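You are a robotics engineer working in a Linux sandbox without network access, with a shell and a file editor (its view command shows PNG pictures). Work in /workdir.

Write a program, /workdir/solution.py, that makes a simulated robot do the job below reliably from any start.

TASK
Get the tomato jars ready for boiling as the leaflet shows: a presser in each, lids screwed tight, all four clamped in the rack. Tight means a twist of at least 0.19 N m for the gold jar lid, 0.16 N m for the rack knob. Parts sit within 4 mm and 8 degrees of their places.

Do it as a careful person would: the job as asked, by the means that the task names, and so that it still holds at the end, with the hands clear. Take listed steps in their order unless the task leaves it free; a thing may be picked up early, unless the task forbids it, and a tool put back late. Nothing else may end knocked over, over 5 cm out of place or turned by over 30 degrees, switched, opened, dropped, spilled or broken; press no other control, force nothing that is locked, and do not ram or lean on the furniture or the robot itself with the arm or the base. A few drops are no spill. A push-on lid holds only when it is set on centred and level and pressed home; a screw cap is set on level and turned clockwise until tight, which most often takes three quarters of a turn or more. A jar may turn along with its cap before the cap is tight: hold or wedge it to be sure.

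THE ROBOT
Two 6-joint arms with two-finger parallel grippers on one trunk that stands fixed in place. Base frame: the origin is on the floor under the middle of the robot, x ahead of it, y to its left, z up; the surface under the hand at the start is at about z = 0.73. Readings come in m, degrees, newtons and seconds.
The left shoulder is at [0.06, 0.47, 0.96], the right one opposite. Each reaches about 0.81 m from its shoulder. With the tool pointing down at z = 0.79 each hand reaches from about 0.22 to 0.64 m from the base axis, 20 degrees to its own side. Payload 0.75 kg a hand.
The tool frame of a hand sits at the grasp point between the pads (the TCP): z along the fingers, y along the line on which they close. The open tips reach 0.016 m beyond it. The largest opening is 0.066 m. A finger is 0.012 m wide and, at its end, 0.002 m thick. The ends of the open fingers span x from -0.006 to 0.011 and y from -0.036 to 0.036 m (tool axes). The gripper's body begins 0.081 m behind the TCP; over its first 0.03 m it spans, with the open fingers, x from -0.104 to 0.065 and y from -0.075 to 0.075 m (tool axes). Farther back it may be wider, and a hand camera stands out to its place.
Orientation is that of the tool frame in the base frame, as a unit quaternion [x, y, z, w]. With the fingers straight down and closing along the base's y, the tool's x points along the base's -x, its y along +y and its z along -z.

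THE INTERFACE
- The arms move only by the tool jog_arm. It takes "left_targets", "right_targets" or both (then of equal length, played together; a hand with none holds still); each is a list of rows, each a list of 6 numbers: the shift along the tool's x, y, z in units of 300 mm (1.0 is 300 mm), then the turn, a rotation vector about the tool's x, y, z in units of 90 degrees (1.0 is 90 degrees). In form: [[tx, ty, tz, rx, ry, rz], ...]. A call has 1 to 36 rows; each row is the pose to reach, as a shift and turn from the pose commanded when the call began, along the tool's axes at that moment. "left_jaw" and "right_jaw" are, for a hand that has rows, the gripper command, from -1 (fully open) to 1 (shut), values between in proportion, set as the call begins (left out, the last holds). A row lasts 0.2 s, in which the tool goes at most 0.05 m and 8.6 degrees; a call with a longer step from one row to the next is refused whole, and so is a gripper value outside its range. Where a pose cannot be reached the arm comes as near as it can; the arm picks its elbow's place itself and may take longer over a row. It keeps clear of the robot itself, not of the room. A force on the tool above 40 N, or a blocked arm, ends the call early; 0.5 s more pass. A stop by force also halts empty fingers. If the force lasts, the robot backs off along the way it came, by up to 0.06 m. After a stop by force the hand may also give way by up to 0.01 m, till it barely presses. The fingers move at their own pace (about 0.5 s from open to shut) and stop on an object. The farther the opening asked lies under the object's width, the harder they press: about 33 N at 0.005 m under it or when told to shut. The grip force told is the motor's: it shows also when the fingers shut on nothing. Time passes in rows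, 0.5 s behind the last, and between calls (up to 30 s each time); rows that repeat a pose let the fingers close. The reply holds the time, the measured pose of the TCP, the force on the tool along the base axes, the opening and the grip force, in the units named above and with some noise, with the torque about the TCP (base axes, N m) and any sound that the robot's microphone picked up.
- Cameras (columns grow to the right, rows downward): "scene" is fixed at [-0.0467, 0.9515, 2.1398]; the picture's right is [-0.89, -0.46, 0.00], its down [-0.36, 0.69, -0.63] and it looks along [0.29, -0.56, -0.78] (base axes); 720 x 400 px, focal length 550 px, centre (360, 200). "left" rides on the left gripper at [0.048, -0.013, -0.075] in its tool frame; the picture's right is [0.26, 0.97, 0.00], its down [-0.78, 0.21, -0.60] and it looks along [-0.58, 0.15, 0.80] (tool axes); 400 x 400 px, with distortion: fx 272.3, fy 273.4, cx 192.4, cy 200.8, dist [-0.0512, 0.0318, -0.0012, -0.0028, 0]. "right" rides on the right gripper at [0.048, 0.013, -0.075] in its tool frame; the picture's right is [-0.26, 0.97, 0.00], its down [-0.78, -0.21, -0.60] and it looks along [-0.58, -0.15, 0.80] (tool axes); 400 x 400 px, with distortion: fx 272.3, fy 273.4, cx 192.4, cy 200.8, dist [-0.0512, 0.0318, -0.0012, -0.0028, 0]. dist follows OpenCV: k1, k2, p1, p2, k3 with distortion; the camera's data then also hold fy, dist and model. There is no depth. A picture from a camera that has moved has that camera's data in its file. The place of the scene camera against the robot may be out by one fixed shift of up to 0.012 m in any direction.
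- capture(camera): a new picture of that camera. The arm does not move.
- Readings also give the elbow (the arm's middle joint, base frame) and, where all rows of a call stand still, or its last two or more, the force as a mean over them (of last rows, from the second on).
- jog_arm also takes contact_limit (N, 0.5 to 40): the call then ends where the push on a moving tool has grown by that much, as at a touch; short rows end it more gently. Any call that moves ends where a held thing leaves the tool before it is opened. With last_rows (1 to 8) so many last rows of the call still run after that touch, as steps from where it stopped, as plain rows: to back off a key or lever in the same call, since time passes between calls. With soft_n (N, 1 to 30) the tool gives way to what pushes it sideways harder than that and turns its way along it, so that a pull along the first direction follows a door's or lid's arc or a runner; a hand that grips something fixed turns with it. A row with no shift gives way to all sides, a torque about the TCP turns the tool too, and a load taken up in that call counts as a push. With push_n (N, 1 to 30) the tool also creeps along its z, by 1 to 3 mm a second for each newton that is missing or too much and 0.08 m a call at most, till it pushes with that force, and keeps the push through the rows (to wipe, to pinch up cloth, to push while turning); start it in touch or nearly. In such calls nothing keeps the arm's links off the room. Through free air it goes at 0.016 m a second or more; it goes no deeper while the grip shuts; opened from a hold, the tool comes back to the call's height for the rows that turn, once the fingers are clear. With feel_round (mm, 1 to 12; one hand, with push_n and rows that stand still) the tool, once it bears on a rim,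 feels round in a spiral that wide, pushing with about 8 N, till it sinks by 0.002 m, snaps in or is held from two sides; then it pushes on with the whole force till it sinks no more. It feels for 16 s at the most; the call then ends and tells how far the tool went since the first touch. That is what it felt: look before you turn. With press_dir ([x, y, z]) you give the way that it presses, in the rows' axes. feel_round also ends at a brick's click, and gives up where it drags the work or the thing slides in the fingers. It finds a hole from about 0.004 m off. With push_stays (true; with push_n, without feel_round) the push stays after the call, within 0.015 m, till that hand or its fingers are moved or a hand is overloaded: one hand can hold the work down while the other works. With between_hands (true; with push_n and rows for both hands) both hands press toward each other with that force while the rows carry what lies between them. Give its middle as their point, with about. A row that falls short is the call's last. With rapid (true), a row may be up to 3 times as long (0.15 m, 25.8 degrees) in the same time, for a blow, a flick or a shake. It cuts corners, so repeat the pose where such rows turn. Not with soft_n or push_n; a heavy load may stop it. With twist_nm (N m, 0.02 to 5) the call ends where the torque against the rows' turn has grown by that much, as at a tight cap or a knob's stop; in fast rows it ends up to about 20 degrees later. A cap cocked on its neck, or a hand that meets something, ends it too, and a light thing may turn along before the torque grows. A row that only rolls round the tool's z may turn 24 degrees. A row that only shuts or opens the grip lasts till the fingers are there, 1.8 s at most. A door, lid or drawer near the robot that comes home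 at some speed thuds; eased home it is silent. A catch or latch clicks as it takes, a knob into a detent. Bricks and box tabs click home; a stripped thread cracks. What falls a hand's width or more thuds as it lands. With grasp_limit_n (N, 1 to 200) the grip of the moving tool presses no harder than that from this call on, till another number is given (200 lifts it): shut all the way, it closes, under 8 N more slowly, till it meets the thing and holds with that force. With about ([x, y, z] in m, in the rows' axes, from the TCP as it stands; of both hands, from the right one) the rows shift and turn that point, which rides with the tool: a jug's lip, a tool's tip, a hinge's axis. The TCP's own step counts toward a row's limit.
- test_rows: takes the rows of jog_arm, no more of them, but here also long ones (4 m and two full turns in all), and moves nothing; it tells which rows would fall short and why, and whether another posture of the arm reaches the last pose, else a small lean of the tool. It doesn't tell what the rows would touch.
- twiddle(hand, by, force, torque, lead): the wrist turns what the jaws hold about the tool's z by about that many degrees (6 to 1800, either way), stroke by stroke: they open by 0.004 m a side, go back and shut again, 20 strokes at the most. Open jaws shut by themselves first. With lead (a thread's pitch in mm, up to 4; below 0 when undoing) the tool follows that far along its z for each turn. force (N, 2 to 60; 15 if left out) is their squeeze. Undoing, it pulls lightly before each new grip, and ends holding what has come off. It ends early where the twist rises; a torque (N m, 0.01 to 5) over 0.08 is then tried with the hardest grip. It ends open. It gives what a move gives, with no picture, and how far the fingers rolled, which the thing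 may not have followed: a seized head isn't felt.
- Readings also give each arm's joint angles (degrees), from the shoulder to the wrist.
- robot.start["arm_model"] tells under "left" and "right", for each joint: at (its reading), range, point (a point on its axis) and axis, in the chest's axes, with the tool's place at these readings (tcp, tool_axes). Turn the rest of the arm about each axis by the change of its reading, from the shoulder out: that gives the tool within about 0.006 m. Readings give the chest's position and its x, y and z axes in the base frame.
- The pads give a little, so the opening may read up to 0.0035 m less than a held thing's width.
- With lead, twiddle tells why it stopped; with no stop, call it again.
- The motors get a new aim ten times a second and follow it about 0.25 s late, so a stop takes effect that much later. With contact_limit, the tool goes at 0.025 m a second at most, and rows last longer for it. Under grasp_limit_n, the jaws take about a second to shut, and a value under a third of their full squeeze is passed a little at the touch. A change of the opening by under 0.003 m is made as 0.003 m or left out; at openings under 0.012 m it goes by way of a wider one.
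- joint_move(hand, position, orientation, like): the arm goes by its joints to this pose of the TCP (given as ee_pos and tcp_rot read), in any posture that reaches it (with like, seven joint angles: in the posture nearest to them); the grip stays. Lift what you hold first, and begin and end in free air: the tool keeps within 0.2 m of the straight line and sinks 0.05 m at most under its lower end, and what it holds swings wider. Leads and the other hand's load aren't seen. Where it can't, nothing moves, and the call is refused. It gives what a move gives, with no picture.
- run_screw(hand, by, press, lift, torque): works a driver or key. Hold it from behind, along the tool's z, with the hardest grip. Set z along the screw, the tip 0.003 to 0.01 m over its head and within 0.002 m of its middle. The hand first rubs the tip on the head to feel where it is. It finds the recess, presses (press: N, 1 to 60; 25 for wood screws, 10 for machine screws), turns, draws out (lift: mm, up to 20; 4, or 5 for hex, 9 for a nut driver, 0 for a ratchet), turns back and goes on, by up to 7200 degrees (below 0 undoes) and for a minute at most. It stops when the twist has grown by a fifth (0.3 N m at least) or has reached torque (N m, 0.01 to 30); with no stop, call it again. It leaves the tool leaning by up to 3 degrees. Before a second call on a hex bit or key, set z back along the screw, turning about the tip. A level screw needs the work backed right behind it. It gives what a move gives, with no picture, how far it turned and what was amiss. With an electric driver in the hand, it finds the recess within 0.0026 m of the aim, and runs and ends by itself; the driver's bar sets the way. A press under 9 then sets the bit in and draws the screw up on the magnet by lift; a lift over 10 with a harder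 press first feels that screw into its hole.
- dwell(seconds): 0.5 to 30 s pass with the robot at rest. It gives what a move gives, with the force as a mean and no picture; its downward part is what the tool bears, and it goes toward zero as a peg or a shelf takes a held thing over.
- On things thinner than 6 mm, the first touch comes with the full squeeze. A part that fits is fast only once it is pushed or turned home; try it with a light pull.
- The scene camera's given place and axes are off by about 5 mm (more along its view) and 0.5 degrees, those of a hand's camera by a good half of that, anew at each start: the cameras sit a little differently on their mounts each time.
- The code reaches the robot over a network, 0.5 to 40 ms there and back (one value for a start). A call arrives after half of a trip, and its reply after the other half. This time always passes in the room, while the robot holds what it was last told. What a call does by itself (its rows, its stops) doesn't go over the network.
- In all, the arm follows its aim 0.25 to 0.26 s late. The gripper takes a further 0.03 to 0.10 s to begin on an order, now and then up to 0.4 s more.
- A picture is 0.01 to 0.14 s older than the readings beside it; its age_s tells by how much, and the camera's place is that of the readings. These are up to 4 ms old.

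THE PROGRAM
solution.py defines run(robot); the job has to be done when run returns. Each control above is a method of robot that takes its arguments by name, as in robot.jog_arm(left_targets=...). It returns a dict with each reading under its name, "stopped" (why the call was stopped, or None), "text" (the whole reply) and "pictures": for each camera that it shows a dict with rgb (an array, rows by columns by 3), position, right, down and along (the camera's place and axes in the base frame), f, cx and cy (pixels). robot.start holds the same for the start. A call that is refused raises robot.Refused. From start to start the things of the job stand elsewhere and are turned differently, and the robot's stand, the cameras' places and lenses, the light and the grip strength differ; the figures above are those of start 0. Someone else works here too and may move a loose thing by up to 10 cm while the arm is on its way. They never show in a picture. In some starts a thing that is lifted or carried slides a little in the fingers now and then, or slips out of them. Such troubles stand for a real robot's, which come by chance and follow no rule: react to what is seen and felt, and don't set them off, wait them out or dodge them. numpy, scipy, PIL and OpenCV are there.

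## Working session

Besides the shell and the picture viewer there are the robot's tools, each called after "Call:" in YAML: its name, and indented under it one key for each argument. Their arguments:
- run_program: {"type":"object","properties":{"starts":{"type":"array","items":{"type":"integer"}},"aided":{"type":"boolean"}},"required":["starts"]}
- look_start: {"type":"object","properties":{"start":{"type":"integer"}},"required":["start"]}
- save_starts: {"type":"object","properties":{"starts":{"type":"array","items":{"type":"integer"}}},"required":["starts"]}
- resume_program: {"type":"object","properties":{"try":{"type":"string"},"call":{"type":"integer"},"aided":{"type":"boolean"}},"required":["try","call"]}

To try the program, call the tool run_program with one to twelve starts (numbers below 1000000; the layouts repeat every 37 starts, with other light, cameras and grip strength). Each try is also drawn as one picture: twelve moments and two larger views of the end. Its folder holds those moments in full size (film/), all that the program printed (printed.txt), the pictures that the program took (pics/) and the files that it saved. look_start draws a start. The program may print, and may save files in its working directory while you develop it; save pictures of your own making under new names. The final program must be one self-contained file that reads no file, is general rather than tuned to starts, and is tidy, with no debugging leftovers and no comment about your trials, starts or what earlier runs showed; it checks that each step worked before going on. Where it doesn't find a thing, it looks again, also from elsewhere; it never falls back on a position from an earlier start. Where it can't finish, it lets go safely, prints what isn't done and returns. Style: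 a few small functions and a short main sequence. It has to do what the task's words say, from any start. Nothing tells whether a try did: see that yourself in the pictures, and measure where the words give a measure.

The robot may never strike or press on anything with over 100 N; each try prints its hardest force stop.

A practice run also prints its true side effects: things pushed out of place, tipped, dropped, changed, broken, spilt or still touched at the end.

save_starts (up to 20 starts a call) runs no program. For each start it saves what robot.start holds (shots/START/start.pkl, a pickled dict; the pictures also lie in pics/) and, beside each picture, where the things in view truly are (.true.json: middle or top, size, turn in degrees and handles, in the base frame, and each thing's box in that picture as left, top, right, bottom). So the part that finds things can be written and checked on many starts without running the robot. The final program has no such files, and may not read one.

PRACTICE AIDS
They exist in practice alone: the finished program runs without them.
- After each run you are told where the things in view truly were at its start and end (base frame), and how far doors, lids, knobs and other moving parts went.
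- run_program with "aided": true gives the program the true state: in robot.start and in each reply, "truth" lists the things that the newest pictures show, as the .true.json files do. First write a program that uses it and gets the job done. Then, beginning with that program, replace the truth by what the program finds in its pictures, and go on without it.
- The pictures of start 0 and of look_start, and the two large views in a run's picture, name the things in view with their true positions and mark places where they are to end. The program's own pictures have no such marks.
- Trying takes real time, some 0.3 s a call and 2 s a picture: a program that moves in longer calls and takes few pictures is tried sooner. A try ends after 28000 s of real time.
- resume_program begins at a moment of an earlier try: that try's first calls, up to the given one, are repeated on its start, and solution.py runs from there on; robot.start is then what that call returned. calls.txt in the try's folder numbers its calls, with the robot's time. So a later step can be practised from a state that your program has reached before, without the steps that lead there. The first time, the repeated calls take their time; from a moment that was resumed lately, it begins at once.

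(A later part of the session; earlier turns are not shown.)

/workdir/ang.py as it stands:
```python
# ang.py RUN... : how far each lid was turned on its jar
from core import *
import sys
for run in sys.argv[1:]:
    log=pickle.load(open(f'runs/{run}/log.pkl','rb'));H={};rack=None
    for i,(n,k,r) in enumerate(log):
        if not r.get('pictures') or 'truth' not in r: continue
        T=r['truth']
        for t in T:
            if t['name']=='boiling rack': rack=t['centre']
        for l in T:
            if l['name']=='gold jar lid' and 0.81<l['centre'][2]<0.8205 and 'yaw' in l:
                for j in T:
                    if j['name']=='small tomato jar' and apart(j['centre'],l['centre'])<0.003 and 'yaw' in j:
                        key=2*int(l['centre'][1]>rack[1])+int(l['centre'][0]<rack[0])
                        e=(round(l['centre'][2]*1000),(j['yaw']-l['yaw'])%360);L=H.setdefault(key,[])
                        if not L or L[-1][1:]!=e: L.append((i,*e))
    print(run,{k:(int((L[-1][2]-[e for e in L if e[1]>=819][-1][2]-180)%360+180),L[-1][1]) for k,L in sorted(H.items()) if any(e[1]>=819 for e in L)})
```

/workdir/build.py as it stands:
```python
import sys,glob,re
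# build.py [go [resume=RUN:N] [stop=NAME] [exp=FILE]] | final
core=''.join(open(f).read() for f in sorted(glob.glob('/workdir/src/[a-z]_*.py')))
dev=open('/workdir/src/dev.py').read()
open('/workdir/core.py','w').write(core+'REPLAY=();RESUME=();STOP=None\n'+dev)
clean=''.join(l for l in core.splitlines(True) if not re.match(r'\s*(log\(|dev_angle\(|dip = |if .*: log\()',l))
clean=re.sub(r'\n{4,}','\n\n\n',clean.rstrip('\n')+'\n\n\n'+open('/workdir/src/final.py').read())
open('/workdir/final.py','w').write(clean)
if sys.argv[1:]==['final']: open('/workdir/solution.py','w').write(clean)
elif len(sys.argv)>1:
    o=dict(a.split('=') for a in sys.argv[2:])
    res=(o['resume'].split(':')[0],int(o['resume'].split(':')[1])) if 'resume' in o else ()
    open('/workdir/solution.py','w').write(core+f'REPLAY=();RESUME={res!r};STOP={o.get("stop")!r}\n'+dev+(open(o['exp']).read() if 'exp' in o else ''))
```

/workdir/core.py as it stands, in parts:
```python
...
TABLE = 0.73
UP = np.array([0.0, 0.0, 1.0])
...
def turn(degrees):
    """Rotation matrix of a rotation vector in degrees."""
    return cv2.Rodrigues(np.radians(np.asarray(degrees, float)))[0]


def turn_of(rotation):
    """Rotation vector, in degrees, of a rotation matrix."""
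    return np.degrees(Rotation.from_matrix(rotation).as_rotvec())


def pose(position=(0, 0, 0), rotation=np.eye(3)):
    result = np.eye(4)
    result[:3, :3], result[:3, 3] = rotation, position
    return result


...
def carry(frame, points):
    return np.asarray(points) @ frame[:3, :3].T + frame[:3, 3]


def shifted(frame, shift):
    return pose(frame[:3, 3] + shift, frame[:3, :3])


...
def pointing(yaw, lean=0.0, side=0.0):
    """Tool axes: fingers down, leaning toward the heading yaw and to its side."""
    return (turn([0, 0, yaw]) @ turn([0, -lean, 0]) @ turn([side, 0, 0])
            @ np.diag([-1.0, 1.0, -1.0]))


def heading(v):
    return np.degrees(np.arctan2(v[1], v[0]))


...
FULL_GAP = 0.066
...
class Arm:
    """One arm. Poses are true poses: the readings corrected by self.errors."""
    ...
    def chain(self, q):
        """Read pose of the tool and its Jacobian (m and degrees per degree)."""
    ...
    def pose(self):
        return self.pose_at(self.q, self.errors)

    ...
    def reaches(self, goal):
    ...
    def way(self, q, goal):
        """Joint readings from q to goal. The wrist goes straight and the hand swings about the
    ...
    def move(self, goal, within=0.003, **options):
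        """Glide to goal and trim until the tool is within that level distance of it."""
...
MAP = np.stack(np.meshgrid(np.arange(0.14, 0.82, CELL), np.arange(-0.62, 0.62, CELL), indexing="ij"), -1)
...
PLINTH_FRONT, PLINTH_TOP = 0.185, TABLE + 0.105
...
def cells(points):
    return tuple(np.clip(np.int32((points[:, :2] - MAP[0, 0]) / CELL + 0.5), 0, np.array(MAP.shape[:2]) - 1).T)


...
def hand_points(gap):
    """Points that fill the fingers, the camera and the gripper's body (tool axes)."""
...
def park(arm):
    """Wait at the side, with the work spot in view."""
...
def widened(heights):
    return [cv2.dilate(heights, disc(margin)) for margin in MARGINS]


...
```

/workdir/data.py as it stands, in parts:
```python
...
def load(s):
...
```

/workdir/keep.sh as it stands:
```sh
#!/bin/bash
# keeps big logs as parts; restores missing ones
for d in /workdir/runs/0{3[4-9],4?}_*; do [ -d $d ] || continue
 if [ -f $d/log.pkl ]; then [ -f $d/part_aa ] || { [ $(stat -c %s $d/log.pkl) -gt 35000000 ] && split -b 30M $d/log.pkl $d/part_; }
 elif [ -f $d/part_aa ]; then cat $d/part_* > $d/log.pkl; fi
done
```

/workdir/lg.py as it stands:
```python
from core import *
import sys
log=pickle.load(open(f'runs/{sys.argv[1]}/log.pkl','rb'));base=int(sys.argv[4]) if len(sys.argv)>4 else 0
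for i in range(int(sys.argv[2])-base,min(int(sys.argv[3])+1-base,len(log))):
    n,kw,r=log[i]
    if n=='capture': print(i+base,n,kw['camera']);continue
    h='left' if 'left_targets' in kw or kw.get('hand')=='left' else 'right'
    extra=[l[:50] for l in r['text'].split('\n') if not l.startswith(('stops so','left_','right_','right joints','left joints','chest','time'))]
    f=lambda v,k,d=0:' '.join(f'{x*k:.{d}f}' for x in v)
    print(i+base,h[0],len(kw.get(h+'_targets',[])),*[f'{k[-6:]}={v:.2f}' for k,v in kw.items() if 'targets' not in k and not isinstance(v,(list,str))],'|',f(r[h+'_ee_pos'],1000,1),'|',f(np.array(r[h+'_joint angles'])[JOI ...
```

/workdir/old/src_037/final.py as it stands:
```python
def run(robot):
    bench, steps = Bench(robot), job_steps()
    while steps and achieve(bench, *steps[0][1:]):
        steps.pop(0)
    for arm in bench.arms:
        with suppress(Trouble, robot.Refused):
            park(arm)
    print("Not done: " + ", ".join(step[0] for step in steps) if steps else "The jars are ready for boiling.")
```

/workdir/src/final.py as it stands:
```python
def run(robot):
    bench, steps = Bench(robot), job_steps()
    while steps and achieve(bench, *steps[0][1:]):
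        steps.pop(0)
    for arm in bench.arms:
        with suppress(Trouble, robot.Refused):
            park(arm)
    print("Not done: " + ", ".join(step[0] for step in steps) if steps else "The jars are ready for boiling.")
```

Call:
run_program:
  starts: [18,1,3,7,23,11,13,15,16,19]
  aided: true

```text
start 18: the program ran to its end; ended at 2012 s after 1073 calls; force stops 1, the hardest at 40 N; side effects: none; picture: runs/040_start18/film.png
truly, at the start (base frame, m): boiling rack middle [0.48, -0.095, 0.794], turned -90.0 degrees; small tomato jar middle [0.47, 0.057, 0.779], turned -9.0 degrees; jar presser middle [0.382, 0.097, 0.746], turned 159.0 degrees; small tomato jar middle [0.475, 0.18, 0.779], turned -90.0 degrees; jar presser middle [0.313, 0.29, 0.738], turned 56.0 degrees; small tomato jar middle [0.565, 0.08, 0.779], turned -90.0 degrees; jar presser middle [0.407, 0.231, 0.746], turned -88.0 degrees; small tomato jar middle [0.604, 0.17, 0.779], turned -69.0 degrees; jar presser middle [0.332, 0.209, 0.738], turned -65.0 degrees; clamp plate middle [0.593, -0.29, 0.748], turned -88.0 degrees; gold jar lid middle [0.38, -0.463, 0.742], turned -136.0 degrees; gold jar lid middle [0.363, -0.363, 0.742], turned 113.0 degrees; gold jar lid middle [0.485, -0.264, 0.744], turned -88.0 degrees; gold jar lid middle [0.558, -0.418, 0.744], turned -100.0 degrees; rack knob middle [0.47, -0.435, 0.748], turned -88.0 degrees; jar lid board middle [0.516, -0.348, 0.734], turned -88.0 degrees
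truly, at the end (base frame, m): boiling rack middle [0.292, -0.027, 0.794], turned -95.0 degrees; small tomato jar middle [0.242, -0.067, 0.778], turned -103.0 degrees; jar presser middle [0.251, 0.024, 0.807], turned 11.0 degrees; small tomato jar middle [0.333, -0.076, 0.778], turned 0.0 degrees; small tomato jar middle [0.252, 0.023, 0.778], turned 73.0 degrees; small tomato jar middle [0.341, 0.016, 0.778], turned 71.0 degrees; clamp plate middle [0.292, -0.026, 0.832], turned -43.0 degrees; gold jar lid middle [0.333, -0.076, 0.815], turned -174.0 degrees; gold jar lid middle [0.242, -0.067, 0.815], turned 41.0 degrees; gold jar lid middle [0.341, 0.016, 0.815], turned 133.0 degrees; gold jar lid middle [0.252, 0.023, 0.815], turned -148.0 degrees; rack knob middle [0.292, -0.027, 0.852], turned -32.0 degrees; jar lid board middle [0.516, -0.348, 0.734], turned -88.0 degrees; tomato jar board middle [0.515, 0.165, 0.734], turned -90.0 degrees; orange t-shirt middle [0.626, 0.458, 0.767], its own corners (two of the hem, then the upper outer ends) [[0.559, 0.456, 0.738], [0.615, 0.46, 0.737], [0.659, 0.363, 0.737], [0.572, 0.535, 0.737]], the middle of its top edge [0.73, 0.447, 0.738], 21% lying open; small wash basket middle [0.63, 0.448, 0.763], turned -90.0 degrees
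Trouble: a presser is no longer where it was

start 1: the program ran to its end; ended at 2212 s after 1166 calls; force stops 3, the hardest at 41 N; side effects: none; picture: runs/040_start1/film.png
truly, at the start (base frame, m): boiling rack middle [0.517, -0.003, 0.794], turned -92.0 degrees; small tomato jar middle [0.525, 0.18, 0.779], turned -90.0 degrees; jar presser middle [0.454, 0.229, 0.746], turned -73.0 degrees; small tomato jar middle [0.613, 0.165, 0.779], turned 124.0 degrees; jar presser middle [0.335, 0.232, 0.738], turned 27.0 degrees; small tomato jar middle [0.603, 0.303, 0.779], turned -25.0 degrees; jar presser middle [0.44, 0.317, 0.746], turned 72.0 degrees; small tomato jar middle [0.689, 0.309, 0.779], turned 174.0 degrees; jar presser middle [0.334, 0.37, 0.738], turned -146.0 degrees; clamp plate middle [0.644, -0.2, 0.748], turned -90.0 degrees; gold jar lid middle [0.455, -0.17, 0.744], turned -90.0 degrees; gold jar lid middle [0.431, -0.333, 0.744], turned -139.0 degrees; gold jar lid middle [0.633, -0.331, 0.744], turned -10.0 degrees; gold jar lid middle [0.535, -0.234, 0.744], turned 19.0 degrees; rack knob middle [0.515, -0.34, 0.748], turned -90.0 degrees; tomato jar board middle [0.565, 0.265, 0.734], turned -90.0 degrees
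truly, at the end (base frame, m): boiling rack middle [0.294, 0.004, 0.794], turned -96.0 degrees; small tomato jar middle [0.334, -0.045, 0.778], turned 116.0 degrees; small tomato jar middle [0.252, 0.056, 0.778], turned -159.0 degrees; small tomato jar middle [0.243, -0.038, 0.778], turned -93.0 degrees; small tomato jar middle [0.346, 0.044, 0.778], turned 12.0 degrees; jar presser middle [0.333, -0.047, 0.807], turned 47.0 degrees; clamp plate middle [0.294, 0.005, 0.832], turned -43.0 degrees; gold jar lid middle [0.243, -0.038, 0.815], turned -136.0 degrees; gold jar lid middle [0.334, -0.045, 0.815], turned -148.0 degrees; gold jar lid middle [0.252, 0.056, 0.815], turned -60.0 degrees; gold jar lid middle [0.346, 0.044, 0.815], turned -39.0 degrees; rack knob middle [0.294, 0.004, 0.852], turned -40.0 degrees; tomato jar board middle [0.565, 0.265, 0.734], turned -90.0 degrees; jar lid board middle [0.565, -0.255, 0.734], turned -90.0 degrees
Trouble: the left arm was stopped: stopped in row 12 (left hand): the held thing left the tool; the commanded pose is now the measured one

start 3: the program ran to its end; ended at 2064 s after 1109 calls; force stops 0; side effects: none; picture: runs/040_start3/film.png
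truly, at the start (base frame, m): boiling rack middle [0.462, 0.016, 0.794], turned -1.0 degrees; small tomato jar middle [0.475, 0.18, 0.779], turned -90.0 degrees; jar presser middle [0.652, 0.282, 0.746], turned -6.0 degrees; small tomato jar middle [0.558, 0.244, 0.779], turned -118.0 degrees; jar presser middle [0.402, 0.231, 0.746], turned -90.0 degrees; small tomato jar middle [0.6, 0.351, 0.779], turned 93.0 degrees; jar presser middle [0.367, 0.325, 0.744], turned -138.0 degrees; small tomato jar middle [0.51, 0.365, 0.779], turned 144.0 degrees; jar presser middle [0.32, 0.233, 0.738], turned 6.0 degrees; clamp plate middle [0.594, -0.2, 0.748], turned -90.0 degrees; gold jar lid middle [0.405, -0.17, 0.744], turned -90.0 degrees; gold jar lid middle [0.386, -0.332, 0.744], turned 69.0 degrees; gold jar lid middle [0.487, -0.17, 0.744], turned -90.0 degrees; gold jar lid middle [0.595, -0.328, 0.744], turned 126.0 degrees; rack knob middle [0.465, -0.34, 0.748], turned -90.0 degrees; tomato jar board middle [0.515, 0.265, 0.734], turned -90.0 degrees
truly, at the end (base frame, m): boiling rack middle [0.292, -0.002, 0.794], turned -1.0 degrees; small tomato jar middle [0.245, -0.046, 0.778], turned 114.0 degrees; small tomato jar middle [0.34, 0.043, 0.778], turned 61.0 degrees; small tomato jar middle [0.248, 0.044, 0.778], turned -54.0 degrees; small tomato jar middle [0.336, -0.048, 0.778], turned -115.0 degrees; clamp plate middle [0.292, -0.002, 0.832], turned -44.0 degrees; gold jar lid middle [0.245, -0.046, 0.815], turned 123.0 degrees; gold jar lid middle [0.336, -0.048, 0.815], turned 39.0 degrees; gold jar lid middle [0.34, 0.043, 0.815], turned -156.0 degrees; gold jar lid middle [0.248, 0.044, 0.815], turned 67.0 degrees; rack knob middle [0.292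, -0.002, 0.852], turned -44.0 degrees; tomato jar board middle [0.515, 0.265, 0.734], turned -90.0 degrees; jar lid board middle [0.515, -0.255, 0.734], turned -90.0 degrees
Trouble: a lid is no longer where it was

start 7: the program ran to its end; ended at 1343 s after 659 calls; force stops 0; side effects: none; picture: runs/040_start7/film.png
truly, at the start (base frame, m): boiling rack middle [0.42, -0.098, 0.794], turned 180.0 degrees; small tomato jar middle [0.464, 0.08, 0.779], turned -90.0 degrees; jar presser middle [0.373, 0.067, 0.746], turned -143.0 degrees; small tomato jar middle [0.5, 0.251, 0.779], turned 179.0 degrees; jar presser middle [0.391, 0.131, 0.746], turned -90.0 degrees; small tomato jar middle [0.578, 0.07, 0.779], turned 56.0 degrees; jar presser middle [0.278, 0.279, 0.738], turned -92.0 degrees; small tomato jar middle [0.602, 0.201, 0.779], turned -17.0 degrees; jar presser middle [0.273, 0.17, 0.738], turned -64.0 degrees; clamp plate middle [0.594, -0.3, 0.748], turned -90.0 degrees; gold jar lid middle [0.405, -0.27, 0.744], turned -90.0 degrees; gold jar lid middle [0.262, -0.326, 0.736], turned -141.0 degrees; gold jar lid middle [0.487, -0.27, 0.744], turned -90.0 degrees; gold jar lid middle [0.536, -0.456, 0.744], turned 169.0 degrees; rack knob middle [0.465, -0.44, 0.748], turned -90.0 degrees; tomato jar board middle [0.504, 0.165, 0.734], turned -90.0 degrees
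truly, at the end (base frame, m): boiling rack middle [0.291, -0.041, 0.794], turned 179.0 degrees; small tomato jar middle [0.243, -0.087, 0.778], turned -74.0 degrees; jar presser middle [0.246, 0.004, 0.807], turned -119.0 degrees; small tomato jar middle [0.335, -0.088, 0.778], turned -22.0 degrees; jar presser middle [0.339, 0.002, 0.807], turned -98.0 degrees; small tomato jar middle [0.246, 0.004, 0.778], turned -16.0 degrees; jar presser middle [0.334, -0.089, 0.807], turned -51.0 degrees; small tomato jar middle [0.339, 0.003, 0.778], turned -73.0 degrees; jar presser middle [0.244, -0.087, 0.807], turned 0.0 degrees; clamp plate middle [0.594, -0.3, 0.748], turned -90.0 degrees; gold jar lid middle [0.405, -0.27, 0.744], turned -90.0 degrees; gold jar lid middle [0.241, -0.423, 0.736], turned -145.0 degrees; gold jar lid middle [0.487, -0.27, 0.744], turned -90.0 degrees; gold jar lid middle [0.536, -0.456, 0.744], turned 169.0 degrees; rack knob middle [0.465, -0.44, 0.748], turned -90.0 degrees; tomato jar board middle [0.504, 0.165, 0.734], turned -90.0 degrees
Trouble: a lid is no longer where it was
Trouble: the right arm does not get where it should
Trouble: the right arm does not get where it should
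Trouble: the right arm does not get where it should
Trouble: the right arm does not get where it should
Trouble: the right arm does not get where it should
Not done: lid 1

start 23: the program ran to its end; ended at 2013 s after 1066 calls; force stops 0; side effects: none; picture: runs/040_start23/film.png
truly, at the start (base frame, m): boiling rack middle [0.542, 0.004, 0.794], turned 0.0 degrees; small tomato jar middle [0.493, 0.17, 0.779], turned 177.0 degrees; jar presser middle [0.371, 0.17, 0.745], turned 98.0 degrees; small tomato jar middle [0.538, 0.294, 0.779], turned 49.0 degrees; jar presser middle [0.341, 0.239, 0.738], turned -22.0 degrees; small tomato jar middle [0.59, 0.166, 0.779], turned 113.0 degrees; jar presser middle [0.384, 0.36, 0.746], turned 81.0 degrees; small tomato jar middle [0.636, 0.318, 0.779], turned 72.0 degrees; jar presser middle [0.305, 0.328, 0.738], turned 44.0 degrees; clamp plate middle [0.594, -0.2, 0.748], turned -90.0 degrees; gold jar lid middle [0.405, -0.17, 0.744], turned -90.0 degrees; gold jar lid middle [0.363, -0.311, 0.742], turned 122.0 degrees; gold jar lid middle [0.487, -0.17, 0.744], turned -90.0 degrees; gold jar lid middle [0.587, -0.334, 0.744], turned 145.0 degrees; rack knob middle [0.465, -0.34, 0.748], turned -90.0 degrees; tomato jar board middle [0.515, 0.264, 0.734], turned -90.0 degrees
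truly, at the end (base frame, m): boiling rack middle [0.285, -0.006, 0.794], turned 9.0 degrees; small tomato jar middle [0.246, -0.057, 0.778], turned 5.0 degrees; small tomato jar middle [0.337, -0.042, 0.778], turned 56.0 degrees; small tomato jar middle [0.233, 0.032, 0.778], turned -82.0 degrees; small tomato jar middle [0.322, 0.048, 0.778], turned -163.0 degrees; clamp plate middle [0.285, -0.006, 0.832], turned -44.0 degrees; gold jar lid middle [0.246, -0.057, 0.815], turned 167.0 degrees; gold jar lid middle [0.337, -0.042, 0.815], turned 60.0 degrees; gold jar lid middle [0.322, 0.048, 0.815], turned 126.0 degrees; gold jar lid middle [0.233, 0.032, 0.815], turned 123.0 degrees; rack knob middle [0.285, -0.006, 0.852], turned -43.0 degrees; tomato jar board middle [0.515, 0.264, 0.734], turned -90.0 degrees; jar lid board middle [0.515, -0.255, 0.734], turned -90.0 degrees

start 11: the program ran to its end; ended at 1997 s after 1062 calls; force stops 1, the hardest at 40 N; side effects: none; picture: runs/040_start11/film.png
truly, at the start (base frame, m): boiling rack middle [0.464, -0.052, 0.794], turned -93.0 degrees; small tomato jar middle [0.479, 0.218, 0.779], turned -64.0 degrees; jar presser middle [0.402, 0.113, 0.746], turned -90.0 degrees; small tomato jar middle [0.506, 0.324, 0.779], turned 175.0 degrees; jar presser middle [0.307, 0.227, 0.738], turned -135.0 degrees; small tomato jar middle [0.593, 0.118, 0.779], turned 100.0 degrees; jar presser middle [0.372, 0.182, 0.746], turned 168.0 degrees; small tomato jar middle [0.612, 0.245, 0.779], turned -22.0 degrees; jar presser middle [0.314, 0.338, 0.738], turned 75.0 degrees; clamp plate middle [0.609, -0.242, 0.748], turned -86.0 degrees; gold jar lid middle [0.405, -0.22, 0.744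], turned -90.0 degrees; gold jar lid middle [0.264, -0.262, 0.736], turned -63.0 degrees; gold jar lid middle [0.485, -0.314, 0.744], turned -74.0 degrees; gold jar lid middle [0.552, -0.416, 0.744], turned 179.0 degrees; rack knob middle [0.465, -0.39, 0.748], turned -90.0 degrees; jar lid board middle [0.515, -0.305, 0.734], turned -90.0 degrees
truly, at the end (base frame, m): boiling rack middle [0.301, 0.004, 0.794], turned -93.0 degrees; small tomato jar middle [0.252, -0.041, 0.778], turned -160.0 degrees; small tomato jar middle [0.344, -0.042, 0.778], turned -162.0 degrees; small tomato jar middle [0.259, 0.052, 0.778], turned -101.0 degrees; small tomato jar middle [0.351, 0.047, 0.778], turned 152.0 degrees; clamp plate middle [0.3, 0.005, 0.832], turned -46.0 degrees; gold jar lid middle [0.252, -0.041, 0.815], turned 169.0 degrees; gold jar lid middle [0.344, -0.042, 0.815], turned 100.0 degrees; gold jar lid middle [0.351, 0.047, 0.815], turned -156.0 degrees; gold jar lid middle [0.259, 0.052, 0.815], turned 129.0 degrees; rack knob middle [0.301, 0.004, 0.852], turned -28.0 degrees; jar lid board middle [0.515, -0.305, 0.734], turned -90.0 degrees; tomato jar board middle [0.515, 0.215, 0.734], turned -90.0 degrees

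start 13: the program ran to its end; ended at 2045 s after 1097 calls; force stops 0; side effects: none; picture: runs/040_start13/film.png
truly, at the start (base frame, m): boiling rack middle [0.48, 0.005, 0.794], turned -90.0 degrees; small tomato jar middle [0.388, 0.162, 0.779], turned -107.0 degrees; jar presser middle [0.628, 0.266, 0.746], turned 5.0 degrees; small tomato jar middle [0.507, 0.27, 0.779], turned 85.0 degrees; jar presser middle [0.344, 0.383, 0.738], turned -29.0 degrees; small tomato jar middle [0.605, 0.166, 0.779], turned -95.0 degrees; jar presser middle [0.402, 0.299, 0.746], turned -90.0 degrees; small tomato jar middle [0.506, 0.36, 0.779], turned -23.0 degrees; jar presser middle [0.288, 0.302, 0.738], turned -156.0 degrees; clamp plate middle [0.594, -0.2, 0.748], turned -90.0 degrees; gold jar lid middle [0.461, -0.254, 0.744], turned 168.0 degrees; gold jar lid middle [0.317, -0.277, 0.736], turned 109.0 degrees; gold jar lid middle [0.487, -0.17, 0.744], turned -90.0 degrees; gold jar lid middle [0.554, -0.355, 0.744], turned -126.0 degrees; rack knob middle [0.465, -0.34, 0.748], turned -90.0 degrees; tomato jar board middle [0.515, 0.265, 0.734], turned -90.0 degrees
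truly, at the end (base frame, m): boiling rack middle [0.287, -0.003, 0.794], turned -88.0 degrees; small tomato jar middle [0.335, -0.046, 0.778], turned -53.0 degrees; small tomato jar middle [0.333, 0.044, 0.778], turned -118.0 degrees; small tomato jar middle [0.242, 0.041, 0.778], turned 64.0 degrees; small tomato jar middle [0.243, -0.052, 0.778], turned 81.0 degrees; clamp plate middle [0.288, -0.003, 0.832], turned -46.0 degrees; gold jar lid middle [0.243, -0.052, 0.815], turned 15.0 degrees; gold jar lid middle [0.335, -0.046, 0.815], turned 27.0 degrees; gold jar lid middle [0.242, 0.041, 0.815], turned -157.0 degrees; gold jar lid middle [0.333, 0.044, 0.815], turned 160.0 degrees; rack knob middle [0.287, -0.003, 0.852], turned -42.0 degrees; tomato jar board middle [0.515, 0.265, 0.734], turned -90.0 degrees; jar lid board middle [0.515, -0.255, 0.734], turned -90.0 degrees
Trouble: a lid is no longer where it was

start 15: the program ran to its end; ended at 2116 s after 1122 calls; force stops 1, the hardest at 41 N; side effects: none; picture: runs/040_start15/film.png
truly, at the start (base frame, m): boiling rack middle [0.488, 0.003, 0.794], turned -88.0 degrees; small tomato jar middle [0.475, 0.18, 0.779], turned -90.0 degrees; jar presser middle [0.618, 0.342, 0.746], turned -177.0 degrees; small tomato jar middle [0.487, 0.267, 0.779], turned 19.0 degrees; jar presser middle [0.31, 0.365, 0.738], turned 14.0 degrees; small tomato jar middle [0.608, 0.189, 0.779], turned 119.0 degrees; jar presser middle [0.29, 0.282, 0.738], turned 155.0 degrees; small tomato jar middle [0.526, 0.363, 0.779], turned 106.0 degrees; jar presser middle [0.402, 0.367, 0.746], turned -90.0 degrees; clamp plate middle [0.603, -0.277, 0.748], turned -178.0 degrees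; gold jar lid middle [0.414, -0.157, 0.744], turned 8.0 degrees; gold jar lid middle [0.37, -0.281, 0.743], turned 112.0 degrees; gold jar lid middle [0.487, -0.17, 0.744], turned -90.0 degrees; gold jar lid middle [0.491, -0.26, 0.744], turned -90.0 degrees; rack knob middle [0.465, -0.34, 0.748], turned -90.0 degrees; tomato jar board middle [0.515, 0.265, 0.734], turned -90.0 degrees
truly, at the end (base frame, m): boiling rack middle [0.304, 0.009, 0.794], turned -72.0 degrees; small tomato jar middle [0.336, 0.067, 0.778], turned 68.0 degrees; small tomato jar middle [0.362, -0.019, 0.778], turned 40.0 degrees; jar presser middle [0.361, -0.02, 0.807], turned 147.0 degrees; small tomato jar middle [0.248, 0.038, 0.778], turned -79.0 degrees; small tomato jar middle [0.274, -0.047, 0.778], turned 15.0 degrees; clamp plate middle [0.304, 0.01, 0.832], turned -129.0 degrees; gold jar lid middle [0.274, -0.047, 0.815], turned -92.0 degrees; gold jar lid middle [0.362, -0.019, 0.815], turned -12.0 degrees; gold jar lid middle [0.248, 0.038, 0.815], turned -147.0 degrees; gold jar lid middle [0.336, 0.067, 0.815], turned 165.0 degrees; rack knob middle [0.304, 0.009, 0.852], turned -43.0 degrees; tomato jar board middle [0.515, 0.265, 0.734], turned -90.0 degrees; jar lid board middle [0.515, -0.255, 0.734], turned -90.0 degrees
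Trouble: the rack is not where it was slid to

start 16: the program ran to its end; ended at 2086 s after 1099 calls; force stops 0; side effects: none; picture: runs/040_start16/film.png
truly, at the start (base frame, m): boiling rack middle [0.527, -0.095, 0.794], turned -96.0 degrees; small tomato jar middle [0.525, 0.08, 0.779], turned -90.0 degrees; jar presser middle [0.437, 0.103, 0.746], turned -120.0 degrees; small tomato jar middle [0.546, 0.265, 0.779], turned 107.0 degrees; jar presser middle [0.345, 0.177, 0.738], turned -114.0 degrees; small tomato jar middle [0.615, 0.08, 0.779], turned -90.0 degrees; jar presser middle [0.452, 0.199, 0.746], turned -90.0 degrees; small tomato jar middle [0.649, 0.206, 0.779], turned -124.0 degrees; jar presser middle [0.379, 0.271, 0.738], turned 160.0 degrees; clamp plate middle [0.644, -0.3, 0.748], turned -90.0 degrees; gold jar lid middle [0.402, -0.435, 0.741], turned 85.0 degrees; gold jar lid middle [0.46, -0.334, 0.744], turned 148.0 degrees; gold jar lid middle [0.595, -0.45, 0.744], turned -174.0 degrees; gold jar lid middle [0.541, -0.36, 0.744], turned -90.0 degrees; rack knob middle [0.515, -0.44, 0.748], turned -90.0 degrees; jar lid board middle [0.565, -0.355, 0.734], turned -90.0 degrees
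truly, at the end (base frame, m): boiling rack middle [0.305, 0.006, 0.794], turned -74.0 degrees; small tomato jar middle [0.273, -0.05, 0.778], turned -179.0 degrees; small tomato jar middle [0.362, -0.023, 0.778], turned -174.0 degrees; small tomato jar middle [0.249, 0.037, 0.778], turned 77.0 degrees; small tomato jar middle [0.338, 0.063, 0.778], turned 50.0 degrees; clamp plate middle [0.305, 0.007, 0.832], turned -43.0 degrees; gold jar lid middle [0.362, -0.023, 0.815], turned -13.0 degrees; gold jar lid middle [0.273, -0.05, 0.815], turned 74.0 degrees; gold jar lid middle [0.249, 0.037, 0.815], turned 160.0 degrees; gold jar lid middle [0.338, 0.063, 0.815], turned -163.0 degrees; rack knob middle [0.305, 0.006, 0.852], turned -29.0 degrees; jar lid board middle [0.565, -0.355, 0.734], turned -90.0 degrees; tomato jar board middle [0.565, 0.165, 0.734], turned -90.0 degrees
Trouble: the rack does not slide

start 19: the program ran to its end; ended at 2101 s after 1128 calls; force stops 1, the hardest at 42 N; side effects: none; picture: runs/040_start19/film.png
truly, at the start (base frame, m): boiling rack middle [0.48, 0.005, 0.794], turned -90.0 degrees; small tomato jar middle [0.615, 0.239, 0.779], turned -86.0 degrees; jar presser middle [0.402, 0.163, 0.746], turned -90.0 degrees; small tomato jar middle [0.496, 0.326, 0.779], turned -104.0 degrees; jar presser middle [0.394, 0.258, 0.746], turned -141.0 degrees; small tomato jar middle [0.569, 0.154, 0.779], turned 13.0 degrees; jar presser middle [0.295, 0.3, 0.738], turned -76.0 degrees; small tomato jar middle [0.604, 0.368, 0.779], turned 77.0 degrees; jar presser middle [0.378, 0.357, 0.746], turned 105.0 degrees; clamp plate middle [0.597, -0.254, 0.748], turned 1.0 degrees; gold jar lid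 middle [0.266, -0.193, 0.736], turned 54.0 degrees; gold jar lid middle [0.382, -0.351, 0.744], turned 150.0 degrees; gold jar lid middle [0.487, -0.17, 0.744], turned -90.0 degrees; gold jar lid middle [0.538, -0.374, 0.744], turned 122.0 degrees; rack knob middle [0.465, -0.34, 0.748], turned -90.0 degrees; jar lid board middle [0.515, -0.255, 0.734], turned -90.0 degrees
truly, at the end (base frame, m): boiling rack middle [0.29, -0.004, 0.794], turned -86.0 degrees; small tomato jar middle [0.242, 0.039, 0.778], turned 76.0 degrees; small tomato jar middle [0.338, -0.048, 0.778], turned -56.0 degrees; small tomato jar middle [0.334, 0.045, 0.778], turned -159.0 degrees; jar presser middle [0.339, -0.05, 0.807], turned -172.0 degrees; small tomato jar middle [0.246, -0.051, 0.778], turned 19.0 degrees; clamp plate middle [0.29, -0.003, 0.832], turned 39.0 degrees; gold jar lid middle [0.246, -0.051, 0.815], turned -13.0 degrees; gold jar lid middle [0.338, -0.048, 0.815], turned 58.0 degrees; gold jar lid middle [0.242, 0.039, 0.815], turned -165.0 degrees; gold jar lid middle [0.334, 0.045, 0.815], turned 45.0 degrees; rack knob middle [0.29, -0.004, 0.852], turned -42.0 degrees; tomato jar board middle [0.515, 0.265, 0.734], turned -90.0 degrees; jar lid board middle [0.515, -0.255, 0.734], turned -90.0 degrees
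Trouble: a lid does not go into its seat
```

```bash
cd /workdir; ls -la runs/040_start7 | head -12; bash keep.sh; python ang.py $(cd runs; ls -d 040_*); grep -n "TROUBLE" -B8 runs/040_start7/log.txt | head -50 | cut -c1-200
```

```text
total 104316
drwxr-xr-x  4 agent agent     4096 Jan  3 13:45 .
drwxr-xr-x 85 agent agent     4096 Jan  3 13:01 ..
-rw-r--r--  1 agent agent    13196 Jan  1  1970 calls.txt
drwxr-xr-x  2 agent agent     4096 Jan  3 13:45 film
-rw-r--r--  1 agent agent  1396552 Jan  1  1970 film.png
-rw-r--r--  1 agent agent 56568803 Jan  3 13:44 log.pkl
-rw-r--r--  1 agent agent     6630 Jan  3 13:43 log.txt
drwxr-xr-x  2 agent agent    20480 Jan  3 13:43 pics
-rw-r--r--  1 agent agent      317 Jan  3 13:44 printed.txt
-rw-r--r--  1 agent agent    76694 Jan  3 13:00 solution.py
-rw-r--r--  1 agent agent  5979699 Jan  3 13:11 state_128.pkl
040_start1 {0: (351, 815), 1: (352, 815), 2: (350, 815), 3: (350, 815)}
040_start11 {0: (354, 815), 1: (352, 815), 2: (352, 815), 3: (352, 815)}
040_start13 {0: (352, 815), 1: (359, 815), 2: (352, 815), 3: (351, 815)}
040_start15 {0: (353, 815), 1: (354, 815), 2: (354, 815), 3: (354, 815)}
040_start16 {0: (354, 815), 1: (352, 815), 2: (351, 815), 3: (353, 815)}
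040_start18 {0: (353, 815), 1: (356, 815), 2: (353, 815), 3: (349, 815)}
040_start19 {0: (355, 815), 1: (353, 815), 2: (353, 815), 3: (356, 815)}
040_start23 {0: (351, 815), 1: (361, 815), 2: (354, 815), 3: (358, 815)}
040_start3 {0: (353, 815), 1: (356, 815), 2: (353, 815), 3: (351, 815)}
040_start7 {}
108-331 rack [287.4  -38.22] 0.94
109-331   fit presser [242.35   6.73 799.33] 0.2 0.9 0.9
110-331 done presser 4 99s
111-331 == pack ['lid', 0]
112-336 rack [286.8 -39.4] 0.89
113-340   fit lid [ 260.68 -324.81  731.52] 4.1 0.94 0.97
114-340   plan [27.98  8.  ]
115-343   fit lid [ 260.65 -324.45  731.62] 4.1 0.08 0.0
116:343 TROUBLE a lid is no longer where it was
117-381 rack [287.21 -38.95] 0.86
118-381 survey [('c', 592, -295), ('l', 537, -453), ('l', 240, -421), ('l', 402, -267), ('l', 484, -266), ('k', 467, -439)]
119-381 == pack ['lid', 0]
120-385 rack [286.66 -39.41] 0.94
121-389   fit lid [ 240.33 -421.13  729.9 ] 3.3 0.96 0.99
122-389   plan [26.06  8.  ]
123-395   fit lid [ 238.92 -420.94  730.02] 2.3 0.86 0.67
124:404 TROUBLE the right arm does not get where it should
125-441 rack [287.39 -38.83] 0.87
126-441 survey [('c', 591, -295), ('l', 537, -453), ('l', 239, -420), ('l', 402, -267), ('l', 484, -266), ('k', 465, -438)]
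127-441 == pack ['lid', 0]
128-445 rack [286.58 -39.47] 0.91
129-449   fit lid [ 240.48 -421.06  730.11] 3.3 0.95 0.98
130-449   plan [26.05  8.  ]
131-456   fit lid [ 239.07 -421.1   730.12] 2.3 0.87 0.63
132:465 TROUBLE the right arm does not get where it should
133-503 rack [287.2  -38.94] 0.84
134-503 survey [('c', 592, -295), ('l', 537, -452), ('l', 240, -421), ('l', 402, -267), ('l', 483, -266), ('k', 467, -439)]
135-503 == pack ['lid', 0]
136-507 rack [286.72 -39.44] 0.89
137-511   fit lid [ 240.45 -421.16  729.92] 3.2 0.95 0.99
138-511   plan [26.06  8.  ]
139-523   fit lid [ 239.16 -421.09  730.09] 2.3 0.88 0.71
140:532 TROUBLE the right arm does not get where it should
141-570 rack [287.29 -38.99] 0.86
142-570 survey [('c', 592, -295), ('l', 537, -453), ('l', 239, -421), ('l', 402, -267), ('l', 484, -266), ('k', 466, -438)]
143-570 == pack ['lid', 0]
144-574 rack [286.7  -39.45] 0.9
145-578   fit lid [ 240.32 -421.09  730.25] 3.6 0.94 0.99
146-578   plan [26.06  8.  ]
147-586   fit lid [ 239.25 -421.21  730.21] 2.3 0.86 0.68
148:595 TROUBLE the right arm does not get where it should
149-632 rack [287.32 -39.01] 0.86
150-632 survey [('c', 591, -295), ('l', 537, -453), ('l', 240, -421), ('l', 402, -267), ('l', 483, -266), ('k', 467, -439)]
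151-632 == pack ['lid', 0]
152-636 rack [286.59 -39.44] 0.89
153-640   fit lid [ 240.36 -421.    730.16] 3.5 0.95 0.99
154-640   plan [26.05  8.  ]
155-646   fit lid [ 239.28 -421.26  730.08] 2.3 0.87 0.67
156:655 TROUBLE the right arm does not get where it should
```

```bash
cd /workdir && python lg.py 040_start7 389 407 | cut -c1-220; python - <<'E'
import pickle
log=pickle.load(open('/workdir/runs/040_start7/log.pkl','rb'))
print(log[399][2]['text'])
E
```

```text
389 capture right
390 r 36 | 258.6 -412.2 854.0 | 10 -10 145 9 48 -135 | 65.9 | 2 1 4 | -0.06
391 r 13 | 241.3 -422.4 848.3 | 9 -8 146 7 52 -162 | 65.9 | 4 2 1 | -0.17
392 r 8 | 242.0 -422.0 777.8 | 9 8 148 9 34 -166 | 65.9 | 3 -0 4 | -0.07 right hand out of reach, approached as far as the 
393 r 4 | 241.1 -422.8 773.4 | 9 9 148 9 33 -166 | 65.9 | -1 0 4 | -0.04
394 r 4 | 241.8 -423.7 773.1 | 9 9 148 9 33 -166 | 65.9 | 3 1 -3 | 0.11
395 capture right
396 r 5 ht_jaw=-1.00 | 241.9 -423.7 773.1 | 9 9 148 9 33 -166 | 65.9 | 4 2 -3 | 0.1 right hand out of reach, approached as far as the 
397 r 5 | 241.9 -423.7 773.1 | 9 9 148 9 33 -166 | 65.9 | 4 2 -3 | 0.14 right hand out of reach, approached as far as the 
398 r 5 | 242.3 -423.5 773.1 | 9 9 148 9 33 -166 | 65.9 | 4 1 -2 | 0.17 right hand out of reach, approached as far as the 
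399 r 5 | 242.3 -423.5 773.1 | 9 9 148 9 33 -166 | 65.9 | 4 1 -2 | 0.13 right hand out of reach, approached as far as the 
400 r 5 | 242.3 -423.5 773.1 | 9 9 148 9 33 -166 | 65.9 | 4 1 -2 | 0.16 right hand out of reach, approached as far as the 
401 r 5 | 242.3 -423.5 773.1 | 9 9 148 9 33 -166 | 65.9 | 4 0 -2 | 0.16 right hand out of reach, approached as far as the 
402 r 5 | 242.3 -423.5 773.1 | 9 9 148 9 33 -166 | 65.9 | 5 2 -2 | 0.14 right hand out of reach, approached as far as the 
403 r 5 | 242.3 -423.5 773.1 | 9 9 148 9 33 -166 | 65.9 | 4 0 -3 | 0.15 right hand out of reach, approached as far as the 
404 r 5 | 242.3 -423.5 773.1 | 9 9 148 9 33 -166 | 65.9 | 5 1 -2 | 0.15 right hand out of reach, approached as far as the 
405 l 3 ft_jaw=-1.00 | 304.1 258.2 1000.5 | 25 -14 122 29 62 -73 | 65.6 | -7 2 -3 | 0.14
406 r 3 ht_jaw=-1.00 | 242.3 -423.5 773.1 | 9 9 148 9 33 -166 | 65.9 | 4 1 -2 | 0.17
407 r 12 | 241.3 -423.1 890.2 | 9 -15 142 6 63 -161 | 65.9 | -0 -1 -7 | 0.06
time: 846.2
left_ee_pos: [0.3041, 0.2582, 1.0005]
left_tcp_rot: [0.667, 0.701, -0.18, 0.174]
left_ft_force: [-8.1, 1.4, -2.9]
left_torque: [0.01, -0.07, 0.12]
left_finger_gap: 0.0656
left_grip_force: 0.1
left_joint angles: [25.3, -14.5, 0.0, 121.9, 29.4, 62.3, -73.4]
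left_elbow: [0.0438, 0.477, 1.265]
right_ee_pos: [0.2423, -0.4235, 0.7731]
right_tcp_rot: [0.989, -0.112, -0.096, -0.017]
right_ft_force: [3.9, 1.0, -1.8]
right_torque: [0.0, 0.08, 0.13]
right_finger_gap: 0.0659
right_grip_force: 0.1
right_joint angles: [9.2, 9.3, 0.0, 148.2, 8.8, 32.7, -165.7]
right_elbow: [0.166, -0.453, 1.2459]
right hand out of reach, approached as far as the arm can: row 2 (row 2: the arm would meet the robot's body; short by 0.005 m and 0.0 degrees)
right joints allow a turn about the tool's z of: [320.0, 0.0]
chest position: [0.0, -0.0001, 0.9599]
chest axes: [[1.0, 0.0, 0.0], [0.0, 1.0, 0.0], [0.0, 0.0, 1.0]]
```

View /workdir/runs/040_start7/film.png

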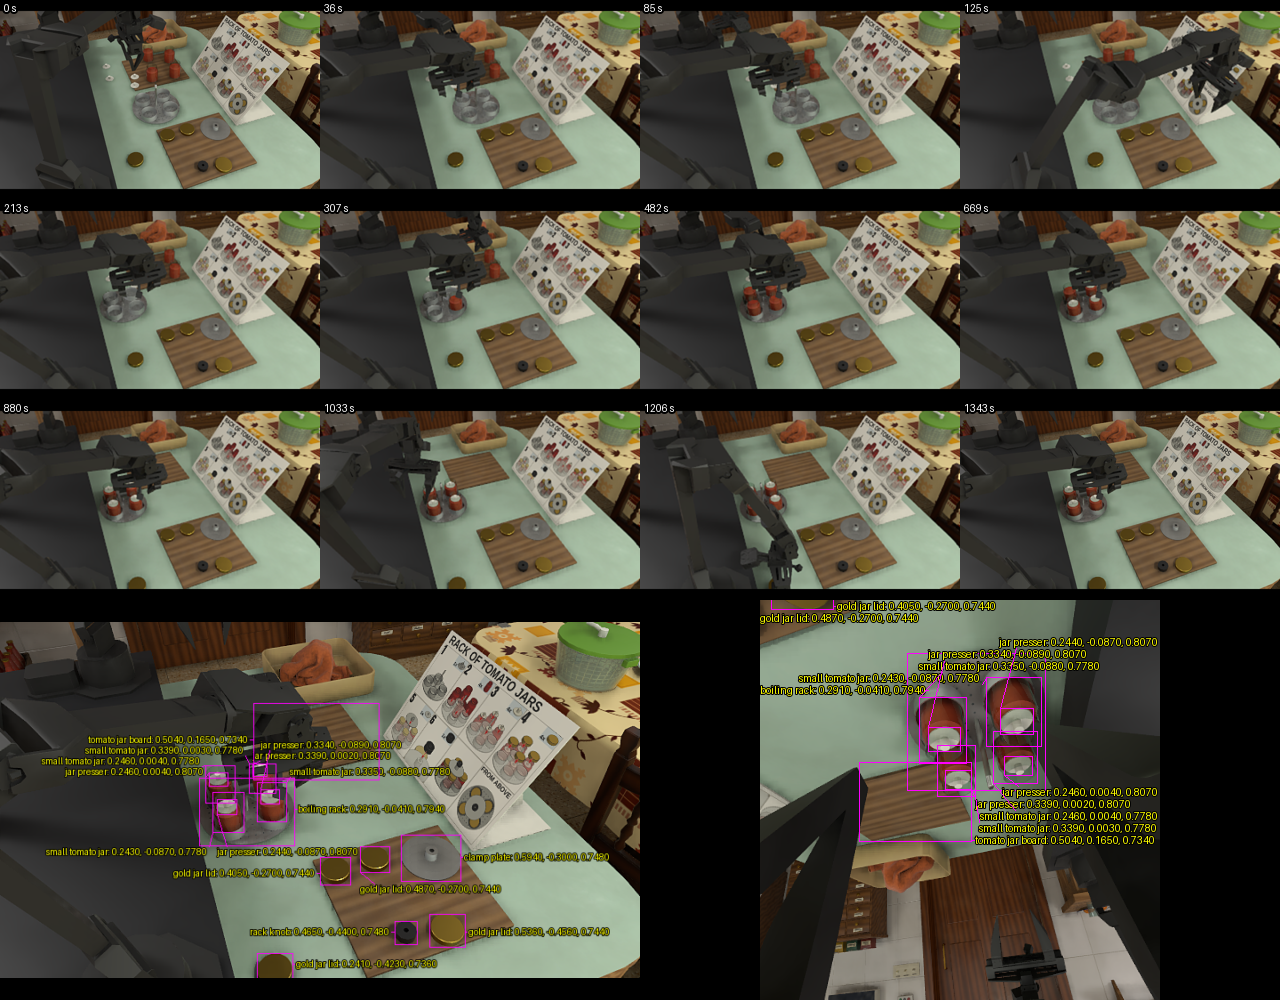

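```bash
cd /workdir && cat > e13.py <<'E'

def run(robot):
    arm=Arm(robot,'right');other=Arm(robot,'left');out=[]
    park(other)
    rng=np.random.default_rng(0)
    for y0 in (-0.42,-0.2):
        arm.move(pose([0.36,y0,0.95],pointing(heading(np.array([0.36,y0,0])-arm.shoulder))),within=0.02,gap=FULL_GAP)
        origin=np.linalg.inv(arm.chain(arm.command)[0]);n=0
        while n<(330 if y0<-.3 else 170):
            p=np.array([rng.uniform(.2,.31),y0+rng.uniform(-.12,.12),0.75]);roll=rng.uniform(-160,160)
            R=turn([rng.uniform(-15,15),rng.uniform(-15,35),0])@pointing(heading(p-arm.shoulder)-roll)
            goal=pose(p,R)
            if not (arm.reaches(goal) and arm.reaches(shifted(goal,UP*.12))): continue
            n+=1;first=pose([0.36,y0,0.92],R)
            poses=[arm.chain(q)[0] for q in arm.way(arm.q,first)[6::6]]+[shifted(goal,UP*h) for h in (.12,.08,.04,0)]
            steps=[origin@P for P in poses]
            try: r=robot.test_rows(right_targets=[np.r_[s[:3,3]/.3,turn_of(s[:3,:3])/90].tolist() for s in steps])['text']
            except robot.Refused as e: r='REFUSED '+str(e)
            out.append((goal,roll,r))
    pickle.dump(out,open('probe.pkl','wb'))
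    for o in out[:4]: print(o[0][:3,3],o[1],o[2][:500])
E
python build.py go exp=e13.py
```

```text
(no output)
```

Call:
run_program:
  starts: [7]
  aided: true

```text
start 7: the program ran to its end; ended at 53 s after 503 calls; force stops 0; side effects: none; picture: runs/041_start7/film.png
truly, at the start (base frame, m): boiling rack middle [0.42, -0.098, 0.794], turned 180.0 degrees; small tomato jar middle [0.464, 0.08, 0.779], turned -90.0 degrees; jar presser middle [0.373, 0.067, 0.746], turned -143.0 degrees; small tomato jar middle [0.5, 0.251, 0.779], turned 179.0 degrees; jar presser middle [0.391, 0.131, 0.746], turned -90.0 degrees; small tomato jar middle [0.578, 0.07, 0.779], turned 56.0 degrees; jar presser middle [0.278, 0.279, 0.738], turned -92.0 degrees; small tomato jar middle [0.602, 0.201, 0.779], turned -17.0 degrees; jar presser middle [0.273, 0.17, 0.738], turned -64.0 degrees; clamp plate middle [0.594, -0.3, 0.748], turned -90.0 degrees; gold jar lid middle [0.405, -0.27, 0.744], turned -90.0 degrees; gold jar lid middle [0.262, -0.326, 0.736], turned -141.0 degrees; gold jar lid middle [0.487, -0.27, 0.744], turned -90.0 degrees; gold jar lid middle [0.536, -0.456, 0.744], turned 169.0 degrees; rack knob middle [0.465, -0.44, 0.748], turned -90.0 degrees; tomato jar board middle [0.504, 0.165, 0.734], turned -90.0 degrees
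truly, at the end (base frame, m): boiling rack middle [0.42, -0.098, 0.794], turned 180.0 degrees; small tomato jar middle [0.464, 0.08, 0.779], turned -90.0 degrees; jar presser middle [0.373, 0.067, 0.746], turned -143.0 degrees; small tomato jar middle [0.5, 0.251, 0.779], turned 179.0 degrees; jar presser middle [0.391, 0.131, 0.746], turned -90.0 degrees; small tomato jar middle [0.578, 0.07, 0.779], turned 56.0 degrees; jar presser middle [0.278, 0.279, 0.738], turned -92.0 degrees; small tomato jar middle [0.602, 0.201, 0.779], turned -17.0 degrees; jar presser middle [0.273, 0.17, 0.738], turned -64.0 degrees; clamp plate middle [0.594, -0.3, 0.748], turned -90.0 degrees; gold jar lid middle [0.405, -0.27, 0.744], turned -90.0 degrees; gold jar lid middle [0.262, -0.326, 0.736], turned -141.0 degrees; gold jar lid middle [0.487, -0.27, 0.744], turned -90.0 degrees; gold jar lid middle [0.536, -0.456, 0.744], turned 169.0 degrees; rack knob middle [0.465, -0.44, 0.748], turned -90.0 degrees; jar lid board middle [0.515, -0.355, 0.734], turned -90.0 degrees
[ 0.27 -0.48  0.75] -146.8884723404177 every row is in reach
[ 0.3  -0.39  0.75] 73.4388995148795 every row is in reach
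[ 0.29 -0.54  0.75] 114.3693685080222 every row is in reach
[ 0.22 -0.33  0.75] 13.267590479709355 right hand would fall short: row 7, 8 (row 7: the arm would meet the robot's body; short by 0.009 m and 0.0 degrees; no clear posture reaches the last pose from here; it does with the tool turned by [-7.0, 13.0, -1.0] degrees about the base axes)
```

```bash
cd /workdir && cat > t68.py <<'E'
from dv import *
import re,collections
out=pickle.load(open('runs/041_start7/probe.pkl','rb'))
print(collections.Counter(re.sub(r'row \d+: ','',m) for o in out for m in re.findall(r'\((row \d+: [^;]*)',o[2]) or ['ok']))
H=np.full(MAP.shape[:2],TABLE,np.float32);H[MAP[...,0]<PLINTH_FRONT]=PLINTH_TOP;maps=widened(H)
bad=np.array(['short' in o[2] for o in out]);P=[carry(o[0],hand_points(FULL_GAP)) for o in out]
P=[p[p[:,2]>0.745] for p in P]
mine=np.array([np.max(maps[0][cells(p)]-p[:,2])>0.004 for p in P])
y=np.array([o[0][1,3] for o in out])
for name,m in (('near base',y<-.3),('middle',y>-.3)):
    print(name,'both ok',(m&~bad&~mine).sum(),'both bad',(m&bad&mine).sum(),'missed',(m&bad&~mine).sum(),'overcautious',(m&~bad&mine).sum())
# carve: free space known from the good poses
free=np.concatenate([p for p,b in zip(P,bad) if not b])
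zs=np.arange(0.76,0.96,0.015)
print('      ',zs)
for y0 in np.arange(-0.6,-0.1,0.03):
    f=free[np.abs(free[:,1]-y0)<0.015]
    print('%.2f'%y0,*['%4d'%(1000*f[np.abs(f[:,2]-z)<0.0075,0].min(initial=.999)) for z in zs])
for o,b,m in zip(out,bad,mine):
    if b and not m: print(np.int32(o[0][:2,3]*1000),round(heading(o[0][:3,0])),np.degrees(o[0][:2,2]).round(),re.findall(r'row [\d, ]+',o[2])[0],re.findall(r'short by ([\d.]+)',o[2])[0],end=' ; ')
E
python t68.py | cut -c1-3500
```

```text
Counter({'ok': 416, "the arm would meet the robot's body": 82, 'joint 6 at its end (1 is at the shoulder)': 2})
near base both ok 243 both bad 47 missed 1 overcautious 50
middle both ok 93 both bad 36 missed 0 overcautious 30
       [0.76 0.78 0.79 0.81 0.82 0.84 0.85 0.87 0.88 0.9  0.91 0.93 0.94 0.96]
-0.60  257  245  239  222  217  201  202  205  209  212  213  214  247  999
-0.57  225  221  213  197  194  193  190  175  194  197  200  204  224  248
-0.54  188  189  190  185  158  160  166  170  173  176  179  183  207  234
-0.51  188  183  184  184  156  154  155  157  162  165  168  173  212  271
-0.48  175  176  178  179  166  152  156  160  164  189  190  197  214  225
-0.45  188  188  185  181  176  159  163  173  177  185  192  202  208  222
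-0.42  190  190  189  164  151  150  149  148  146  145  159  161  187  258
-0.39  188  185  182  175  155  138  128  124  127  130  133  138  141  257
-0.36  185  185  180  168  154  139  125  122  130  133  136  141  144  999
-0.33  182  181  180  163  144  101  102  109  115  117  120  122  159  222
-0.30  183  183  182  157  146  102  102  102  102  102  103  129  146  224
-0.27  181  182  161  160  106  106  106  105  105  105  105  137  140  230
-0.24  185  186  168  165  109  110  109  109  109  108  140  147  152  175
-0.21  183  185  180  159  140  136  121  122  112  112  134  149  152  180
-0.18  195  188  188  160  136  108  108  109  111  112  113  116  132  189
-0.15  182  181  180  161  145  109  110  113  114  115  116  117  192  216
-0.12  188  188  189  190  145  118  119  120  121  122  125  126  206  278
[ 264 -515] 9 [-8.  5.] row 4, 5, 6, 7, 8  0.002 ; 
```

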